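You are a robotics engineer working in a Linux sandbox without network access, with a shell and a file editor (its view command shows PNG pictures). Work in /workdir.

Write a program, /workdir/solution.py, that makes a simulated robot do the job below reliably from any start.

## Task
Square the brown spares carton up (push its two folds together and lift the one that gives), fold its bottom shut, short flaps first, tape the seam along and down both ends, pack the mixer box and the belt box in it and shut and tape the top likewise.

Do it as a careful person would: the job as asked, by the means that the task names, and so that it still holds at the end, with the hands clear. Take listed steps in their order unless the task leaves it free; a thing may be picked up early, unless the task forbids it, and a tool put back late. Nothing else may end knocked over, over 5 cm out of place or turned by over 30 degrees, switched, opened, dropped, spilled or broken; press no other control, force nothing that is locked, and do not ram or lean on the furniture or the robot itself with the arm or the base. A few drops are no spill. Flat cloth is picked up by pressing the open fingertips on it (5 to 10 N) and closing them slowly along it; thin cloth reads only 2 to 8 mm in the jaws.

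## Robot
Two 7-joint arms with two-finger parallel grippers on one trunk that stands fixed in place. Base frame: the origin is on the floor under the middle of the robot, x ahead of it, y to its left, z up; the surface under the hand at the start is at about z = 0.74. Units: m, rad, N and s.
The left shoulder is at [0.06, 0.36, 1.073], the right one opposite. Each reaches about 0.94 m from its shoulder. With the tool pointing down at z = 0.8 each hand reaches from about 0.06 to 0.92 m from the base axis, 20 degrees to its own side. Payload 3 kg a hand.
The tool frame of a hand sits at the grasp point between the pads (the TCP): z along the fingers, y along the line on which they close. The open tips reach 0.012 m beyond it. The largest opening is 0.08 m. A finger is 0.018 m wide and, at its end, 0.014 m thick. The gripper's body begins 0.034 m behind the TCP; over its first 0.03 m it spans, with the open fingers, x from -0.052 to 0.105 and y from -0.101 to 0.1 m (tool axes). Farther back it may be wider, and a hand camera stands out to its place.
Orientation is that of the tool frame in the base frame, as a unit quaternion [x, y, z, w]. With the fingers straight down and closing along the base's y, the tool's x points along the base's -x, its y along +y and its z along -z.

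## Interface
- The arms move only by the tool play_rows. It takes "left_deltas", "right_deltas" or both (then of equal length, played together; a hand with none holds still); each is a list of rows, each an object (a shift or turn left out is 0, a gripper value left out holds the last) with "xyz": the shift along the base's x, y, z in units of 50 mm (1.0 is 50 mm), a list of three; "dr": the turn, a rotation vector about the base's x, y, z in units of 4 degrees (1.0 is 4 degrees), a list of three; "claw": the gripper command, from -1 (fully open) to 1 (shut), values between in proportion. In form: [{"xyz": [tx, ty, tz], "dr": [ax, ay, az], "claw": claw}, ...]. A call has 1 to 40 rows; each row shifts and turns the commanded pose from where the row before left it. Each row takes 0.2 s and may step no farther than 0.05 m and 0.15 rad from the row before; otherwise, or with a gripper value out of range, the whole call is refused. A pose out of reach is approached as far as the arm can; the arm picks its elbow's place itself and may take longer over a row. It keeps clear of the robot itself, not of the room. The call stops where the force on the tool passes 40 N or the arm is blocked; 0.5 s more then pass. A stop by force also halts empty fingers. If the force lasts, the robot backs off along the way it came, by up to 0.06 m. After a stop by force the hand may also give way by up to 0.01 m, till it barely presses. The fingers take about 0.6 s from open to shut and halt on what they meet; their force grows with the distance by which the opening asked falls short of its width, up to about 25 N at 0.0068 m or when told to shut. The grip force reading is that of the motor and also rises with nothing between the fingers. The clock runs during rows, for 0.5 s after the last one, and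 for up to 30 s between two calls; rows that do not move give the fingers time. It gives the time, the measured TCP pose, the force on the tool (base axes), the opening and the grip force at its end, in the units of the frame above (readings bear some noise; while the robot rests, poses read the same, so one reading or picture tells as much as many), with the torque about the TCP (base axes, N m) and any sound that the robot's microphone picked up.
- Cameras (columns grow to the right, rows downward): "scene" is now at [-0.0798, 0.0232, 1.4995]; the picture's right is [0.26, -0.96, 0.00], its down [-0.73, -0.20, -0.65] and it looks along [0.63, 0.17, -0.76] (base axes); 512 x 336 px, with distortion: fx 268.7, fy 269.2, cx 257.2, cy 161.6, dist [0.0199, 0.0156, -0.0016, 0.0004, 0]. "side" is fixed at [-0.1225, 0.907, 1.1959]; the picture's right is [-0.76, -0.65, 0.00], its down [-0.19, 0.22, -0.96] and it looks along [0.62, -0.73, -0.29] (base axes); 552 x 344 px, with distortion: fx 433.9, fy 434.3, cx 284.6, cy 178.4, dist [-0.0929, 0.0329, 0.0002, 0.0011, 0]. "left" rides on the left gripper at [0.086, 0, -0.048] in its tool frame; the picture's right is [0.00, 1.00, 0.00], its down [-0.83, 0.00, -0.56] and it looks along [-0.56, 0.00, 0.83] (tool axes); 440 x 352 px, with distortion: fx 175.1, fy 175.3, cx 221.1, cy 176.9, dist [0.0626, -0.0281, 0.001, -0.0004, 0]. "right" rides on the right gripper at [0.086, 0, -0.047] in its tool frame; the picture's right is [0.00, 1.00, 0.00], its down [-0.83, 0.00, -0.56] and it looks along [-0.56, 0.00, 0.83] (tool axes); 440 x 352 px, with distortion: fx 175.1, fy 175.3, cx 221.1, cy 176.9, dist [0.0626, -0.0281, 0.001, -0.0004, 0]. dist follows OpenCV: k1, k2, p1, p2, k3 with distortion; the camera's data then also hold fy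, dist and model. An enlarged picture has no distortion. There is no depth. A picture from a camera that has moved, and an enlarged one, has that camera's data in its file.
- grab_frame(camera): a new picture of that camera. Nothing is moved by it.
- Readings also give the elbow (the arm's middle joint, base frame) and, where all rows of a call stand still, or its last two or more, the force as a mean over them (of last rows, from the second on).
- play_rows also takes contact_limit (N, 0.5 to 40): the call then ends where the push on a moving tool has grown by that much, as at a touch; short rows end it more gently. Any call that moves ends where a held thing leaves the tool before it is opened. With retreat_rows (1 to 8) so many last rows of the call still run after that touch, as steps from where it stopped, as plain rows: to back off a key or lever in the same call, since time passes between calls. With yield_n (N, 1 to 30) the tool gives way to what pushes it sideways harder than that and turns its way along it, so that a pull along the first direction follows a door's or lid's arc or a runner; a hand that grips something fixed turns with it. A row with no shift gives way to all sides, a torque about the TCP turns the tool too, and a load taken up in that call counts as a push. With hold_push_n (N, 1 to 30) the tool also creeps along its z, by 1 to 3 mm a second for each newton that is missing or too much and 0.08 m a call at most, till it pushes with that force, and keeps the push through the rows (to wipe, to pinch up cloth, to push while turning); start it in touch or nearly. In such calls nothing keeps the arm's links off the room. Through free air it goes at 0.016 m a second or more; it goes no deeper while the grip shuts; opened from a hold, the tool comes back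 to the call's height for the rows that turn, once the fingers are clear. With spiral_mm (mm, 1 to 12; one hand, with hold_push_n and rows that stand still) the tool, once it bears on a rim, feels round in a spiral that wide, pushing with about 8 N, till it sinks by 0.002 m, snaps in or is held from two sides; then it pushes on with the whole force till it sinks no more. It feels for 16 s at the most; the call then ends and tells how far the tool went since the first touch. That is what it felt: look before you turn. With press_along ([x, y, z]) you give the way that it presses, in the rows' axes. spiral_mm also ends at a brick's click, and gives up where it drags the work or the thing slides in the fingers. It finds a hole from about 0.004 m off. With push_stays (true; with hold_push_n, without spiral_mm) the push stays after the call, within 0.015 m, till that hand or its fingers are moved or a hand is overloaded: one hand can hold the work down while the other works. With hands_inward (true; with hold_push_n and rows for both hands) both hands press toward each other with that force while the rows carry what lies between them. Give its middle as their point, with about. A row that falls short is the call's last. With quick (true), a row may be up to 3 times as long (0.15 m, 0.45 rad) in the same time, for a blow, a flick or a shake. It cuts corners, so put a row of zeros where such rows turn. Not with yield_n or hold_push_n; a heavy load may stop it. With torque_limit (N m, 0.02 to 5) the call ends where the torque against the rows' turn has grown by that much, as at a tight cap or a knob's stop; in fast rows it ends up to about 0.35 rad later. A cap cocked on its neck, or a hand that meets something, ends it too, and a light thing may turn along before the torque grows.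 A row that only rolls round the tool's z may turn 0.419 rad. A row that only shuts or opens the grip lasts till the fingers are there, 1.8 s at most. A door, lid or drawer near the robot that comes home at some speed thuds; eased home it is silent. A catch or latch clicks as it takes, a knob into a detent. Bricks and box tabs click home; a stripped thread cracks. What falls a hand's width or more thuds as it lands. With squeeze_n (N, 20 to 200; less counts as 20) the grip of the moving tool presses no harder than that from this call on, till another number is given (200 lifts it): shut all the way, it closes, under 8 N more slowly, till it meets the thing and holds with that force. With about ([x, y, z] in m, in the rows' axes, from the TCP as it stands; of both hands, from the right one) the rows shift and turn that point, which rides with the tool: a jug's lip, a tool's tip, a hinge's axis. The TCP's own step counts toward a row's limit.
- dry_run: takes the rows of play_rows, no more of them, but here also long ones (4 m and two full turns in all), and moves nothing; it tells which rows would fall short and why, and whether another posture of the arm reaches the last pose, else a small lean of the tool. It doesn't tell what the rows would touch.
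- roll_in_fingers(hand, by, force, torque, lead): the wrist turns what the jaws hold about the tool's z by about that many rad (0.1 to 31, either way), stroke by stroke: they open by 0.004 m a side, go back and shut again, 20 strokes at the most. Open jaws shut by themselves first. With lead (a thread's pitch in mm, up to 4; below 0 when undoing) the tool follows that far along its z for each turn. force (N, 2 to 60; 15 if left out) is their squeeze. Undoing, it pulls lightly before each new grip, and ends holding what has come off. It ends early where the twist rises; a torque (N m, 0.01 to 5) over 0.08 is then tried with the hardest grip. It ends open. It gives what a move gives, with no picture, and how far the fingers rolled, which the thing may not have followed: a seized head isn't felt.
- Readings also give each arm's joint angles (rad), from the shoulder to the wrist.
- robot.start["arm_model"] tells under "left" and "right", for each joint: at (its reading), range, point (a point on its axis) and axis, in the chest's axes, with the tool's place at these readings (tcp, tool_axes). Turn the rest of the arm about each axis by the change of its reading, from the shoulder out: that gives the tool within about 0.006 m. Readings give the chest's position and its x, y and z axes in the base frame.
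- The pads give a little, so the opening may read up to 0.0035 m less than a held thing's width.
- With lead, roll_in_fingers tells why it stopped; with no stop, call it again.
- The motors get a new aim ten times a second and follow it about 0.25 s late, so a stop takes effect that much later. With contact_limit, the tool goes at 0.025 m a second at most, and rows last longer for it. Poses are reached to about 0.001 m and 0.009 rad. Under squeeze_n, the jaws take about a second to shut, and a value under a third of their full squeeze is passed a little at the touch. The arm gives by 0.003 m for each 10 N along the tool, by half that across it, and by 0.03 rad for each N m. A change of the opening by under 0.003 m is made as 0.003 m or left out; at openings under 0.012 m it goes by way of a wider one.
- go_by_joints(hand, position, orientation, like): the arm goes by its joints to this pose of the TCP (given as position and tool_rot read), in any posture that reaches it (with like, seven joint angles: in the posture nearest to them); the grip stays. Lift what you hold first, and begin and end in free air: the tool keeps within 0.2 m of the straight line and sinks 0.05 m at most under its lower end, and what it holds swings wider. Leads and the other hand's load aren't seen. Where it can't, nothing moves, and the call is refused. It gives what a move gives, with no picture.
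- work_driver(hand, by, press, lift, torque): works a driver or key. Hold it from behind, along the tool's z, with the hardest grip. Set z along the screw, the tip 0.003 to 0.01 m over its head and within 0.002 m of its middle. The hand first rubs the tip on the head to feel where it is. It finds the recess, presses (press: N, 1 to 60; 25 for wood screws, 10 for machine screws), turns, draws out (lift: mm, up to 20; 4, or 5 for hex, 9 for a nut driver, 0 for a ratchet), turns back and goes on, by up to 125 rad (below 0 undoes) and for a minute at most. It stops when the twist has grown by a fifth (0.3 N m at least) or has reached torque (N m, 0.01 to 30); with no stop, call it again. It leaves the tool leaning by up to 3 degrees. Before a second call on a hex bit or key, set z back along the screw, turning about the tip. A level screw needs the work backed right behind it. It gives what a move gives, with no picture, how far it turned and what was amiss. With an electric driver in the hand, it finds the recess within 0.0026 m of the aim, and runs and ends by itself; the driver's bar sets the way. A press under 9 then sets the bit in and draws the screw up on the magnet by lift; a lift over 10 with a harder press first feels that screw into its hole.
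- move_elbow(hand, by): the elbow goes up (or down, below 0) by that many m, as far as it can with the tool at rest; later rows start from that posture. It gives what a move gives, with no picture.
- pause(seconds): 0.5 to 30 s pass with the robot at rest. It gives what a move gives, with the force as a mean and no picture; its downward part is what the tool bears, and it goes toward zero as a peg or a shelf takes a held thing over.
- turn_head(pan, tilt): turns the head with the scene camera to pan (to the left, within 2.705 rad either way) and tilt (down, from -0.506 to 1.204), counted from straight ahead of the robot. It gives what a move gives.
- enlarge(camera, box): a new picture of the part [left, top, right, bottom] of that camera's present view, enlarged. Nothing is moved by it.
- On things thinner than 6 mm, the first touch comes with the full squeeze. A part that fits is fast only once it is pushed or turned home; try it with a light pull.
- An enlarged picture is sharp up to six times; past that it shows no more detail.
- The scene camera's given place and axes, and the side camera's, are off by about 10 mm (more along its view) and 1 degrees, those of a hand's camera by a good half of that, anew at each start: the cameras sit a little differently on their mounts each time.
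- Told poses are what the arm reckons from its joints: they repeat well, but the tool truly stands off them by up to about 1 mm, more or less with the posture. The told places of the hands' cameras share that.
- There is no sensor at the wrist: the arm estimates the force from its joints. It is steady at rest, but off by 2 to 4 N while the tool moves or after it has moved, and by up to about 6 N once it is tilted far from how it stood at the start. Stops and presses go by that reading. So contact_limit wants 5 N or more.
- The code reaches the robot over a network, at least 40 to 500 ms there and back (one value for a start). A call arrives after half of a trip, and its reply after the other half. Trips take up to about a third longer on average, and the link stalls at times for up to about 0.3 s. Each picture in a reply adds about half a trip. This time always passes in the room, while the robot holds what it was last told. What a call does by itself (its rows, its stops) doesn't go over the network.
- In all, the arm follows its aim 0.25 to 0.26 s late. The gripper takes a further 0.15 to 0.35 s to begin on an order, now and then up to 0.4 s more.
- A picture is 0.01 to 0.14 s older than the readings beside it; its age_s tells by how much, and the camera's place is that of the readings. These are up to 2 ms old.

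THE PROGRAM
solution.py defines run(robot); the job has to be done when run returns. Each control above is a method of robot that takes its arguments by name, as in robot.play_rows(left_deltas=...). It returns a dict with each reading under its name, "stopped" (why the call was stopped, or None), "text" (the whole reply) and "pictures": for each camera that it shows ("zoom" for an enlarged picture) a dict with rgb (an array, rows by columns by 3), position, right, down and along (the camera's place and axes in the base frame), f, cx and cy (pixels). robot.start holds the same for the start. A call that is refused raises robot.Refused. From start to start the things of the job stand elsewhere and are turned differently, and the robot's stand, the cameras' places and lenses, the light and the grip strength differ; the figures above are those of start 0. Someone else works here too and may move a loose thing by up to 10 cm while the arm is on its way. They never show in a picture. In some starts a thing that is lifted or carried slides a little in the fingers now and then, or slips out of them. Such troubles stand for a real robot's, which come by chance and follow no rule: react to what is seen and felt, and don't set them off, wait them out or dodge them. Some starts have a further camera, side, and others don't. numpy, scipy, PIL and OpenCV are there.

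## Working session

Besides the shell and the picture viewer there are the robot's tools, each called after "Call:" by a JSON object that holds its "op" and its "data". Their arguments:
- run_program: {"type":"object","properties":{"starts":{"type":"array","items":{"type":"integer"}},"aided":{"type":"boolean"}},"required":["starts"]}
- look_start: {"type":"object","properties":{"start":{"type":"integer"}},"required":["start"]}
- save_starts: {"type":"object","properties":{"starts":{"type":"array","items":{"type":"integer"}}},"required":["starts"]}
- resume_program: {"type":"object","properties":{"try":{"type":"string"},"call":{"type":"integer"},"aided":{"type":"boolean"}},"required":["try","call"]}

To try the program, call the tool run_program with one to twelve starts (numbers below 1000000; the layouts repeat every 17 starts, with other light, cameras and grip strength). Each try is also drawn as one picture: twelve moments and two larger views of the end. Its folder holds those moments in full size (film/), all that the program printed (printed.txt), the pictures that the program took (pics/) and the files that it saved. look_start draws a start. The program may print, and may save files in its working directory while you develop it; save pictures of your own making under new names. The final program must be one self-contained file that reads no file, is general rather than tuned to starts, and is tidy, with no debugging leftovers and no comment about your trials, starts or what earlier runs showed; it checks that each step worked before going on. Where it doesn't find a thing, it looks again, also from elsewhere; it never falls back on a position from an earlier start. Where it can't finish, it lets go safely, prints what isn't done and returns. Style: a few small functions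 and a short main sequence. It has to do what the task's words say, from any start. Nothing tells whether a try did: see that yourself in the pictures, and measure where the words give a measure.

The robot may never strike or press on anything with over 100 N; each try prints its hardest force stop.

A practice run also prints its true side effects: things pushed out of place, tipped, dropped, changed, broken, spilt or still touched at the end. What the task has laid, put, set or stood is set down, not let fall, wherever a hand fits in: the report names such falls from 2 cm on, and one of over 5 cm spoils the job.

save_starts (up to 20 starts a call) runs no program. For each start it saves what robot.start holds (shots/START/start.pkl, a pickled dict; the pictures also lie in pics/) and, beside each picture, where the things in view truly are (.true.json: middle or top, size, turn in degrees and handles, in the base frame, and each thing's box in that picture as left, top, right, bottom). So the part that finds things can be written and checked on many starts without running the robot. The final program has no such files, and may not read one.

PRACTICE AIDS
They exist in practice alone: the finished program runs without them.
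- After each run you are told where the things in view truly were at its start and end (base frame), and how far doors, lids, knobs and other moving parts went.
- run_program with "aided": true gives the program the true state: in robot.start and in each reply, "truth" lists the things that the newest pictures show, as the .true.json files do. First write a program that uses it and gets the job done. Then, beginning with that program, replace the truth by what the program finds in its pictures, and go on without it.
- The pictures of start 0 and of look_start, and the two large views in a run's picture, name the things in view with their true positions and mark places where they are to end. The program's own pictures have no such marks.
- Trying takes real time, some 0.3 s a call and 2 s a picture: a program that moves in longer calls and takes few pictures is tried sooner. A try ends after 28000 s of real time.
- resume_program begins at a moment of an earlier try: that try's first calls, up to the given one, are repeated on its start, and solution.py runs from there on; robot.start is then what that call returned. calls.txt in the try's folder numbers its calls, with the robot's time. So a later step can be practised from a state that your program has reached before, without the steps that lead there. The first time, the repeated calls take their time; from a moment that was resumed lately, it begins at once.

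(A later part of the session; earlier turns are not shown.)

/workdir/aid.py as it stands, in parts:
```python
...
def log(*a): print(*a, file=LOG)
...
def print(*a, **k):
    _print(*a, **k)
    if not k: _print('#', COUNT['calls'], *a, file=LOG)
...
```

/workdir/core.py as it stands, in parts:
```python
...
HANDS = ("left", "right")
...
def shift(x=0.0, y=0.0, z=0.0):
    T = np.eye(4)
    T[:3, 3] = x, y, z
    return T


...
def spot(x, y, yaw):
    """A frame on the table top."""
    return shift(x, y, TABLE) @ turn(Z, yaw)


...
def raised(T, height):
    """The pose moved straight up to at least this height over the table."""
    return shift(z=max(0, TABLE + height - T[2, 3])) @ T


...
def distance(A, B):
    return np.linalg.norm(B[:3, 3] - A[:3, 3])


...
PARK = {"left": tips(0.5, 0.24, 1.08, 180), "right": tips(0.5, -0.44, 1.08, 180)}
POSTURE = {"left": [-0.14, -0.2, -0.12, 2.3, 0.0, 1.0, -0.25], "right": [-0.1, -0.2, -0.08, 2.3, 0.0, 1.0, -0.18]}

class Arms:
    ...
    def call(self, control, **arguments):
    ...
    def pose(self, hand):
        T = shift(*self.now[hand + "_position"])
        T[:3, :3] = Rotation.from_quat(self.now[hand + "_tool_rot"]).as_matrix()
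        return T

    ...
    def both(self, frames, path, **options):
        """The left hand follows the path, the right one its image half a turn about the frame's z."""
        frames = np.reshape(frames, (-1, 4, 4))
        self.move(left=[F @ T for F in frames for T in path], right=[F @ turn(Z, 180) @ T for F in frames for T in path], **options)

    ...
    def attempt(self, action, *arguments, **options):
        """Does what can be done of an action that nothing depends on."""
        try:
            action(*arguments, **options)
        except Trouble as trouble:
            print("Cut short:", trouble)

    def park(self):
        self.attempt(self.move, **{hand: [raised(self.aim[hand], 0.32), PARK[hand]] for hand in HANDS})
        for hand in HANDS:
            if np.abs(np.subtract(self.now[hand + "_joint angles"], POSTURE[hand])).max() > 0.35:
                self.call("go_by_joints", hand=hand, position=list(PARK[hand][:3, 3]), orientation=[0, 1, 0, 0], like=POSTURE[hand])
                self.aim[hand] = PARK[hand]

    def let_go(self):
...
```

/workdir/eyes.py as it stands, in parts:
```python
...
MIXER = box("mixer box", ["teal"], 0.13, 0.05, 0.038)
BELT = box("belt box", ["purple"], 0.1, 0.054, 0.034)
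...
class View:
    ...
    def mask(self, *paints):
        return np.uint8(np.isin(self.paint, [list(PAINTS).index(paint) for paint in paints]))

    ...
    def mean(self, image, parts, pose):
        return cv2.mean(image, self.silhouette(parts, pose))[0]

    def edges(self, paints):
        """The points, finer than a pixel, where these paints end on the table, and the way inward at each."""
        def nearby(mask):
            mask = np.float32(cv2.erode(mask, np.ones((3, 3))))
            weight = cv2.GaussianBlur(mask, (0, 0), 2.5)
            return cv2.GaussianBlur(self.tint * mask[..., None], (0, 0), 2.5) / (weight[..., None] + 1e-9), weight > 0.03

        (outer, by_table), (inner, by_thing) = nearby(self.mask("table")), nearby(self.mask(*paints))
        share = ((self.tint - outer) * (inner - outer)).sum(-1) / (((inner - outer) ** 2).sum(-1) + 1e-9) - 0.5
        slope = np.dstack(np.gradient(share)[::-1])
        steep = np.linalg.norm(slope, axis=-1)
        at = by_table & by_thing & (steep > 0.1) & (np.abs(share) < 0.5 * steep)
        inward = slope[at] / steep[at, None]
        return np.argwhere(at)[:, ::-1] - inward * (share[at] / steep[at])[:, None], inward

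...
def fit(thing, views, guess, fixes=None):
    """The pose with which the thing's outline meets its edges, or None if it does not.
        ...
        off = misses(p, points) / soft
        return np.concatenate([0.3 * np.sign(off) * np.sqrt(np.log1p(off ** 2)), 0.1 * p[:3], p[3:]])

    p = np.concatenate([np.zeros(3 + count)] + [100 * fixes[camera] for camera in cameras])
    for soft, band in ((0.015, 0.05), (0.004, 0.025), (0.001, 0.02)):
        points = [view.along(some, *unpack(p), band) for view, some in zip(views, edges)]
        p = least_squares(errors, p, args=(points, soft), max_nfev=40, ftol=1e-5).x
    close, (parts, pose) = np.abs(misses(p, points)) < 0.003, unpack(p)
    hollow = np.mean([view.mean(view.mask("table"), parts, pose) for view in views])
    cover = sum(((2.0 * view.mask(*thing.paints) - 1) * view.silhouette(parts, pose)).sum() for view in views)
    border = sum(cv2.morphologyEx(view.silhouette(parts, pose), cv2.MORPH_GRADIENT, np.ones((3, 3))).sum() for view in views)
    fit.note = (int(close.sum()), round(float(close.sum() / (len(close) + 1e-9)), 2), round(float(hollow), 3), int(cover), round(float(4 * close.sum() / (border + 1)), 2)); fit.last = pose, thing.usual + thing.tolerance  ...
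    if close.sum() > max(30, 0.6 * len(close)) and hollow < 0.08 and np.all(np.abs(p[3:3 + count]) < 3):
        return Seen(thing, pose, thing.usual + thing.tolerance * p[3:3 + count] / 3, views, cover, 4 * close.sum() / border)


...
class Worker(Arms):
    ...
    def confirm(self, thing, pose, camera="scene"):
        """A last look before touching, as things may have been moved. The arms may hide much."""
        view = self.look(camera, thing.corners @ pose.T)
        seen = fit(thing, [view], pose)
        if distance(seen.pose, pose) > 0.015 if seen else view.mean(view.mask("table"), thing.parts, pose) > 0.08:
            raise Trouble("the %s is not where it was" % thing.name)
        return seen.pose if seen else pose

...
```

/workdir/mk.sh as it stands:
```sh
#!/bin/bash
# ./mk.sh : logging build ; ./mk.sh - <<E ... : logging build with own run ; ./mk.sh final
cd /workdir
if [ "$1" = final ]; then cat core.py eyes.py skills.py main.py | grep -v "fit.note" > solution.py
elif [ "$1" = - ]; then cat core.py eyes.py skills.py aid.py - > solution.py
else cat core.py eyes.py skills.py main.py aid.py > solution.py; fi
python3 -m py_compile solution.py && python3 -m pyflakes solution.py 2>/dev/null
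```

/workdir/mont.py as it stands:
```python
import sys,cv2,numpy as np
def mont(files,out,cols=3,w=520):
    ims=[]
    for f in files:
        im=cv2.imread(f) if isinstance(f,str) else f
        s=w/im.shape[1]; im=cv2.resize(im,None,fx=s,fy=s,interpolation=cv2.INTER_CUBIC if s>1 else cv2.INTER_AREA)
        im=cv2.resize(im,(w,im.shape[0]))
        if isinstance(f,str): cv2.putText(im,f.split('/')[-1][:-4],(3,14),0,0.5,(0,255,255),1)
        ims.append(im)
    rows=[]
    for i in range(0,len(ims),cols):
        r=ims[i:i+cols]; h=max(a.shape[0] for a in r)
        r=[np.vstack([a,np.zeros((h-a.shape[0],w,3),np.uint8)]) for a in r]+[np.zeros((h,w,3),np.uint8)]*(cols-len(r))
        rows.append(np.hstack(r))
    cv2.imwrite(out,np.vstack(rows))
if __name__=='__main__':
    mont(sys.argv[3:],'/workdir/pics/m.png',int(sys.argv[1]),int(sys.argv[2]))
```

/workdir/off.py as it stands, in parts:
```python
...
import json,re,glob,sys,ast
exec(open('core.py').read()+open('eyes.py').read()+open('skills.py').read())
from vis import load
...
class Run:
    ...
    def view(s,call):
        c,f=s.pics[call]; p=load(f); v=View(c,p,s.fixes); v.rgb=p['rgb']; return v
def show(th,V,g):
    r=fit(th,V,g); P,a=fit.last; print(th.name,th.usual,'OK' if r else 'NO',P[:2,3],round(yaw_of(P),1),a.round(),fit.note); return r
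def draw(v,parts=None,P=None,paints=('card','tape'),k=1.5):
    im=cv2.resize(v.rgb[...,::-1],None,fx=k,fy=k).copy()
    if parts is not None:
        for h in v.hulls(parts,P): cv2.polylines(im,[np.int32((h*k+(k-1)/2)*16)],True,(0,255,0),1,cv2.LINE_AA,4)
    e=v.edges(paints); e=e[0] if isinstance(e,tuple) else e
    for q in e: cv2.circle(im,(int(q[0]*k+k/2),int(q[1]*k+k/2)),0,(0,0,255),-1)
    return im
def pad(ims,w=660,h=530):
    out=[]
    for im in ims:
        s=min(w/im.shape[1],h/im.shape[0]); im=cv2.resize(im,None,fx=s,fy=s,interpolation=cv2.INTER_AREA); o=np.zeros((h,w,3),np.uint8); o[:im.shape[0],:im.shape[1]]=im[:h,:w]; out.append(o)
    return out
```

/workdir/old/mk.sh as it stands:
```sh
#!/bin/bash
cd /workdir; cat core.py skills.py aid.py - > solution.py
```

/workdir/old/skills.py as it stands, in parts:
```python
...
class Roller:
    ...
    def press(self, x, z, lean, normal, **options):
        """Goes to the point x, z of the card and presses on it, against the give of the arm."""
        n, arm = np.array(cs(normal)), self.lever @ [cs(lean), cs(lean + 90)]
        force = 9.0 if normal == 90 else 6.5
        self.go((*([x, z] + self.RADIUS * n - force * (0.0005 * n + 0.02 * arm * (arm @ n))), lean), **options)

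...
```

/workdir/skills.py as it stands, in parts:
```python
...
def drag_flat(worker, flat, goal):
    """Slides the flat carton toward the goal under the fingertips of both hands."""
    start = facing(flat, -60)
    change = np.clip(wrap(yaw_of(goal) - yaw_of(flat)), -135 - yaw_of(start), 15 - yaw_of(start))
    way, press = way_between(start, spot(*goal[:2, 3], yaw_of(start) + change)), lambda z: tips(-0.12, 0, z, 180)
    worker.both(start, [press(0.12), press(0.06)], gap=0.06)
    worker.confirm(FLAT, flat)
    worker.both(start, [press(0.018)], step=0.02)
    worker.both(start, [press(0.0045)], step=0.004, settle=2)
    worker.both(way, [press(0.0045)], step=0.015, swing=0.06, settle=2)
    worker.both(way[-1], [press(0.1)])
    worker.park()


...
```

View /tmp/a.png

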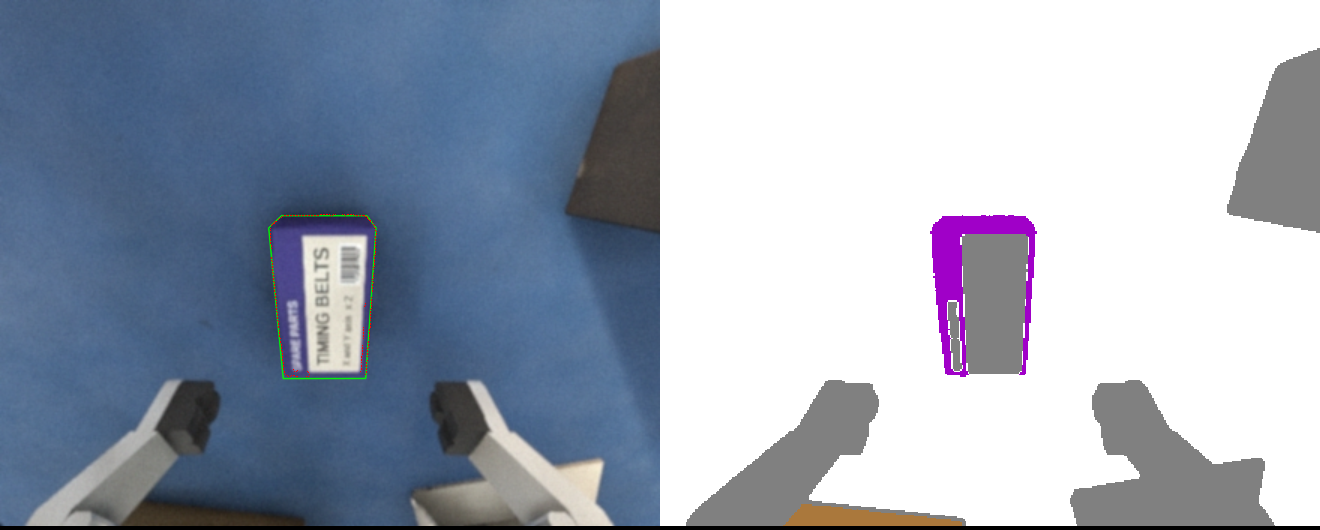

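```bash
cd /workdir && python3 - <<'E'
import re
def sub(f,a,b):
    s=open(f).read(); assert s.count(a)==1,(f,a,s.count(a)); open(f,'w').write(s.replace(a,b))
sub('eyes.py','''    def edges(self, paints):
''','''    def bare(self, parts, pose):
        """The share of the parts' silhouette that shows the table. Thin lines are blends of other paints."""
        return self.mean(cv2.morphologyEx(self.mask("table"), cv2.MORPH_OPEN, np.ones((5, 5))), parts, pose)

    def edges(self, paints):
''')
sub('eyes.py','np.mean([view.mean(view.mask("table"), parts, pose) for view in views])','np.mean([view.bare(parts, pose) for view in views])')
sub('eyes.py','view.mean(view.mask("table"), thing.parts, pose) > 0.08','view.bare(thing.parts, pose) > 0.08')
sub('skills.py','worker.both(start, [press(0.0045)]','worker.both(start, [press(0.0062)]')
sub('skills.py','worker.both(way, [press(0.0045)]','worker.both(way, [press(0.0062)]')
sub('core.py','''POSTURE = {"left": [-0.14, -0.2, -0.12, 2.3, 0.0, 1.0, -0.25], "right": [-0.1, -0.2, -0.08, 2.3, 0.0, 1.0, -0.18]}''',
 '''POSTURE = {"left": [-0.03, -0.3, 0.28, 2.33, 0.09, 1.1, 0.2], "right": [-0.14, -0.32, -0.04, 2.36, -0.01, 1.1, -0.17]}''')
sub('core.py','''        self.attempt(self.move, **{hand: [raised(self.aim[hand], 0.32), PARK[hand]] for hand in HANDS})
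        for hand in HANDS:
            if np.abs(np.subtract(self.now[hand + "_joint angles"], POSTURE[hand])).max() > 0.35:
                self.call("go_by_joints", hand=hand, position=list(PARK[hand][:3, 3]), orientation=[0, 1, 0, 0], like=POSTURE[hand])
                self.aim[hand] = PARK[hand]
''','''        """Takes the arms out of the way, into their usual posture."""
        self.attempt(self.move, settle=2, **{hand: [raised(self.aim[hand], 0.32), PARK[hand]] for hand in HANDS})
        for hand in HANDS:
            if np.abs(np.subtract(self.now[hand + "_joint angles"], POSTURE[hand])).max() > 0.2:
                self.call("go_by_joints", hand=hand, position=list(PARK[hand][:3, 3]), orientation=[0, 1, 0, 0], like=POSTURE[hand])
                self.aim[hand] = PARK[hand]
            if distance(self.aim[hand], self.pose(hand)) > 0.0015:
                self.aim[hand] = self.pose(hand)
''')
E
cat > t.py <<'E'
from off import *
for d in sorted(glob.glob('runs/071_*'))+sorted(glob.glob('runs/069_*')):
    R=Run(d[5:]); out=[]
    for c,n,x,y,a,h in re.findall(r'^(\d+) +pic \w+\n +fit (belt|mixer) box [lr] \w+ \[ *(\S+) +(\S+) *\] (\S+) \[\] \(\d+, \S+, (\S+),',R.log,re.M):
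        v=R.view(int(c)); th=BELT if n=='belt' else MIXER
        out.append('%s %s>%.3f'%(n[0],h,v.bare(th.parts,spot(float(x),float(y),float(a)))))
    print(d[5:],' '.join(out))
E
python3 t.py
```

```text
071_start59 m 0.003>0.003 b 0.051>0.030
071_start60 m 0.001>0.002 b 0.04>0.039 b 0.032>0.015 m 0.005>0.000 b 0.028>0.021
071_start61 b 0.072>0.061 m 0.003>0.002 b 0.059>0.038
071_start62 b 0.07>0.046 m 0.011>0.011 b 0.093>0.056 b 0.1>0.065 b 0.086>0.055 b 0.083>0.059 b 0.089>0.067 b 0.098>0.064
071_start63 b 0.022>0.037 m 0.005>0.002 m 0.009>0.005 b 0.042>0.038
071_start64 m 0.009>0.046 b 0.097>0.098 b 0.087>0.093 b 0.087>0.084 b 0.087>0.094 m 0.018>0.021 b 0.06>0.055
071_start65 m 0.004>0.003 b 0.016>0.029 m 0.003>0.001 m 0.002>0.008 b 0.038>0.036
071_start66 m 0.003>0.024 m 0.004>0.005 b 0.033>0.020
071_start67 m 0.002>0.010 b 0.085>0.047 b 0.066>0.051 m 0.003>0.007 m 0.002>0.001 b 0.048>0.045
069_start51 b 0.058>0.043 m 0.006>0.017 m 0.001>0.014 m 0.005>0.012 b 0.048>0.035 b 0.063>0.028
069_start52 m 0.005>0.021 b 0.053>0.031
069_start53 m 0.01>0.015 m 0.009>0.009 m 0.011>0.016 b 0.073>0.055
069_start54 m 0.008>0.003 b 0.042>0.022 m 0.006>0.001 m 0.004>0.001 b 0.031>0.029
069_start55 b 0.048>0.062 m 0.005>0.009 b 0.041>0.028
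069_start56 m 0.004>0.004 m 0.007>0.002 b 0.045>0.041
069_start57 b 0.044>0.035
069_start58 m 0.008>0.024 b 0.039>0.028
```

```bash
cd /workdir && cat > t.py <<'E'
from off import *
R=Run('071_start64'); v=R.view(40)
cols=np.uint8([[255,255,255],[128,128,128],[60,120,170],[0,160,255],[0,0,255],[160,160,0],[200,0,160],[0,200,0],[0,255,255]])
P=spot(.796,-.123,-169.2); show(BELT,[v],P); P=fit.last[0]
a=draw(v,BELT.parts,P,('purple',),3)[200:800,350:1000]; b=cv2.resize(cols[v.paint],None,fx=3,fy=3,interpolation=0)[200:800,350:1000]
cv2.imwrite('/tmp/a.png',np.hstack(pad([a,b])))
E
python3 t.py
```

```text
belt box [] NO [ 0.797 -0.122] -169.1 [] (127, 1.0, 0.085, -434, 0.64)
```

View /tmp/a.png

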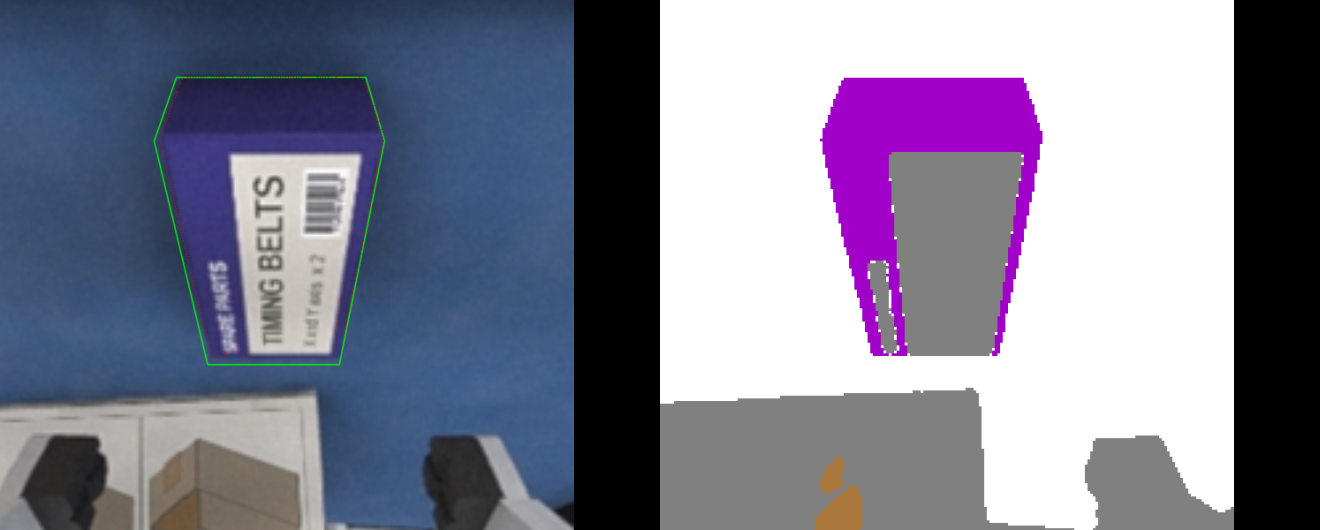

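```bash
cd /workdir && python3 - <<'E'
def sub(f,a,b):
    s=open(f).read(); assert s.count(a)==1,(f,a,s.count(a)); open(f,'w').write(s.replace(a,b))
sub('eyes.py','''        """The share of the parts' silhouette that shows the table. Thin lines are blends of other paints."""
        return self.mean(cv2.morphologyEx(self.mask("table"), cv2.MORPH_OPEN, np.ones((5, 5))), parts, pose)''',
'''        """The share of the parts' silhouette that shows the table, thin lines and rims aside."""
        return self.mean(cv2.erode(self.mask("table"), np.ones((7, 7))), parts, pose)''')
E
cat > t.py <<'E'
from off import *
for d in sorted(glob.glob('runs/071_*'))+sorted(glob.glob('runs/069_*')):
    R=Run(d[5:]); out=[]
    for c,n,x,y,a,h in re.findall(r'^(\d+) +pic \w+\n +fit (belt|mixer) box [lr] \w+ \[ *(\S+) +(\S+) *\] (\S+) \[\] \(\d+, \S+, (\S+),',R.log,re.M):
        v=R.view(int(c)); th=BELT if n=='belt' else MIXER; P=spot(float(x),float(y),float(a))
        out.append('%s %s>%.3f(%.2f)'%(n[0],h,v.bare(th.parts,P),v.bare(th.parts,P@shift(0,0.012))))
    print(d[5:],' '.join(out))
E
python3 t.py; echo; echo "carton fits that were refused mainly for hollow:"; grep -hE "fit (carton|squared|flat).* NO " runs/069_*/log.txt runs/071_*/log.txt | python3 -c "
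import sys,re
for l in sys.stdin:
    m=re.search(r'\((\d+), (\S+), (\S+), (\S+), (\S+)\)',l); n,c,h,cv,o=map(float,m.groups())
    if n>30 and c>0.55 and 0.08<=h<0.14: print(l.strip()[:150])
" | head -30
```

```text
071_start59 m 0.003>0.000(0.16) b 0.051>0.000(0.16)
071_start60 m 0.001>0.000(0.16) b 0.04>0.000(0.12) b 0.032>0.000(0.17) m 0.005>0.000(0.17) b 0.028>0.000(0.17)
071_start61 b 0.072>0.003(0.14) m 0.003>0.000(0.18) b 0.059>0.000(0.18)
071_start62 b 0.07>0.000(0.13) m 0.011>0.000(0.18) b 0.093>0.004(0.19) b 0.1>0.004(0.18) b 0.086>0.004(0.18) b 0.083>0.004(0.18) b 0.089>0.004(0.18) b 0.098>0.004(0.19)
071_start63 b 0.022>0.000(0.17) m 0.005>0.000(0.18) m 0.009>0.000(0.18) b 0.042>0.000(0.16)
071_start64 m 0.009>0.000(0.21) b 0.097>0.002(0.22) b 0.087>0.000(0.20) b 0.087>0.003(0.20) b 0.087>0.011(0.23) m 0.018>0.000(0.18) b 0.06>0.000(0.18)
071_start65 m 0.004>0.000(0.09) b 0.016>0.000(0.16) m 0.003>0.000(0.18) m 0.002>0.000(0.18) b 0.038>0.000(0.17)
071_start66 m 0.003>0.000(0.15) m 0.004>0.000(0.18) b 0.033>0.000(0.18)
071_start67 m 0.002>0.000(0.18) b 0.085>0.001(0.19) b 0.066>0.002(0.20) m 0.003>0.000(0.15) m 0.002>0.000(0.16) b 0.048>0.000(0.18)
069_start51 b 0.058>0.000(0.16) m 0.006>0.000(0.18) m 0.001>0.000(0.19) m 0.005>0.000(0.16) b 0.048>0.000(0.17) b 0.063>0.000(0.17)
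069_start52 m 0.005>0.000(0.15) b 0.053>0.000(0.17)
069_start53 m 0.01>0.000(0.19) m 0.009>0.000(0.19) m 0.011>0.000(0.17) b 0.073>0.005(0.19)
069_start54 m 0.008>0.000(0.17) b 0.042>0.000(0.18) m 0.006>0.000(0.18) m 0.004>0.000(0.17) b 0.031>0.000(0.17)
069_start55 b 0.048>0.001(0.14) m 0.005>0.000(0.17) b 0.041>0.000(0.17)
069_start56 m 0.004>0.000(0.18) m 0.007>0.000(0.17) b 0.045>0.000(0.18)
069_start57 b 0.044>0.000(0.14)
069_start58 m 0.008>0.000(0.14) b 0.039>0.000(0.14)

carton fits that were refused mainly for hollow:
fit carton slr NO [ 0.542 -0.058] -8.8 [ 2 88 88  3  2] (352, 0.9, 0.095, 35634, 0.34) err(-1.6 -0.5 0.2)
fit carton slr NO [ 0.573 -0.04 ] 21.0 [ 2 90 90 90 90] (215, 0.65, 0.12, 40006, 0.23) err(-4.9 -12.6 -90.0)
fit carton slr NO [ 0.527 -0.055] -101.7 [1] (261, 0.65, 0.083, 37434, 0.29)
fit carton slr NO [ 0.551 -0.057] -11.6 [ -2   1   0 -57 -66] (447, 0.79, 0.09, 40487, 0.38) err(-0.5 2.8 -0.6)
fit carton slr NO [ 0.577 -0.099] 18.6 [ 1 90 90 90 90] (212, 0.73, 0.122, 38663, 0.22) err(-3.8 -11.8 89.6)
fit carton slr NO [ 0.579 -0.096] 22.2 [ 2 90 90 90 90] (225, 0.77, 0.129, 42318, 0.23) err(-4.2 -11.2 -89.8)
fit carton slr NO [ 0.557 -0.108] -12.3 [ -1   1   0 -57 -63] (474, 0.79, 0.087, 44084, 0.39) err(1.4 2.1 0.7)
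fit carton slr NO [ 0.576 -0.095] 21.5 [ 2 90 90 90 90] (217, 0.75, 0.12, 39891, 0.22) err(-4.7 -11.2 -89.5)
fit carton slr NO [ 0.547 -0.108] -9.8 [ 2 88 88 -2  4] (325, 0.86, 0.09, 35136, 0.32) err(0.1 0.6 0.2)
fit carton slr NO [ 0.577 -0.094] 21.8 [ 0 90 90 90 90] (227, 0.7, 0.118, 38491, 0.24) err(-4.9 -11.1 89.8)
fit carton slr NO [ 0.555 -0.109] -12.6 [ -1   0   0 -59 -61] (417, 0.74, 0.083, 39145, 0.37) err(0.4 -0.2 -0.6)
fit carton slr NO [ 0.568 -0.095] 25.9 [ 2 90 90 90 90] (223, 0.75, 0.118, 38946, 0.23) err(-5.1 -11.3 -89.1)
fit carton slr NO [ 0.577 -0.097] 22.7 [ 3 90 90 90 90] (222, 0.8, 0.124, 38608, 0.23) err(-3.4 -10.7 -89.3)
fit carton slr NO [ 0.56  -0.092] 25.5 [ 1 90 90 90 90] (223, 0.73, 0.115, 40059, 0.23) err(-5.1 -11.5 -89.5)
fit carton slr NO [ 0.573 -0.092] 24.5 [ 2 90 90 90 90] (225, 0.74, 0.1, 39507, 0.23) err(-5.2 -10.6 -88.5)
fit carton slr NO [ 0.522 -0.113] -99.7 [-2] (189, 0.57, 0.084, 39652, 0.21)
fit carton slr NO [ 0.581 -0.097] 21.8 [ 3 90 90 90 90] (175, 0.67, 0.124, 41070, 0.18) err(-2.9 -10.0 -89.2)
fit carton slr NO [ 0.575 -0.096] 24.5 [ 2 90 90 90 90] (259, 0.85, 0.1, 42096, 0.26) err(-4.2 -11.2 -89.5)
fit carton slr NO [ 0.58  -0.097] 24.4 [ 2 90 90 90 90] (216, 0.66, 0.124, 39955, 0.22) err(-5.1 -11.2 -88.6)
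fit carton slr NO [ 0.573 -0.093] 26.4 [ 2 90 90 90 90] (235, 0.79, 0.102, 40740, 0.24) err(-4.9 -10.8 -88.6)
fit carton slr NO [ 0.481 -0.103] -101.1 [-1] (244, 0.68, 0.087, 40837, 0.27)
fit carton slr NO [ 0.5  -0.11] -11.8 [ -2   2   0 -57 -61] (422, 0.75, 0.091, 42472, 0.36) err(-0.2 -0.1 0.2)
```

```bash
cd /workdir && sed -i 's/and hollow < 0.08 and/and hollow < 0.06 and/; s/view.bare(thing.parts, pose) > 0.08/view.bare(thing.parts, pose) > 0.06/' eyes.py && cat > t.py <<'E'
from off import *
import collections
# replay every single-view fit of run 071 with the new measure
res=collections.defaultdict(list)
for d in sorted(glob.glob('runs/071_*')):
    R=Run(d[5:])
    for c,n,cam,ok,x,y,a,ang,h in re.findall(r'^(\d+) +pic \w+\n +fit ([a-z ]+) ([slr]) (\w+) \[ *(\S+) +(\S+) *\] (\S+) \[([^\]]*)\] \(\d+, \S+, (\S+),',R.log,re.M):
        res[n,cam,ok].append(float(h))
for k,v in sorted(res.items()): print(k,len(v),np.percentile(v,[0,50,90,100]).round(3))
import re
hs=[(float(h),l) for d in glob.glob('runs/071_*') for l in open(d+'/log.txt') for h in re.findall(r'slr OK .*\(\d+, \S+, (\S+),',l)]
print(np.percentile([h for h,_ in hs],[50,75,90,95,100]))
E
python3 t.py; ./mk.sh
```

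```text
('belt box', 'l', 'NO') 7 [0.083 0.089 0.099 0.1  ]
('belt box', 'l', 'OK') 15 [0.016 0.042 0.068 0.072]
('belt box', 'r', 'NO') 4 [0.087 0.087 0.094 0.097]
('belt box', 's', 'OK') 42 [0.024 0.04  0.049 0.053]
('carton', 's', 'OK') 112 [0.    0.002 0.004 0.008]
('flat carton', 's', 'OK') 20 [0.    0.004 0.005 0.007]
('mixer box', 'l', 'OK') 17 [0.001 0.003 0.01  0.018]
('mixer box', 's', 'OK') 35 [0.003 0.011 0.015 0.018]
('squared carton', 's', 'OK') 9 [0.001 0.001 0.001 0.002]
('tape gun', 'r', 'OK') 21 [0.009 0.021 0.024 0.027]
('tape gun', 's', 'OK') 49 [0.    0.001 0.003 0.005]
[0.006 0.01  0.029 0.063 0.076]
```

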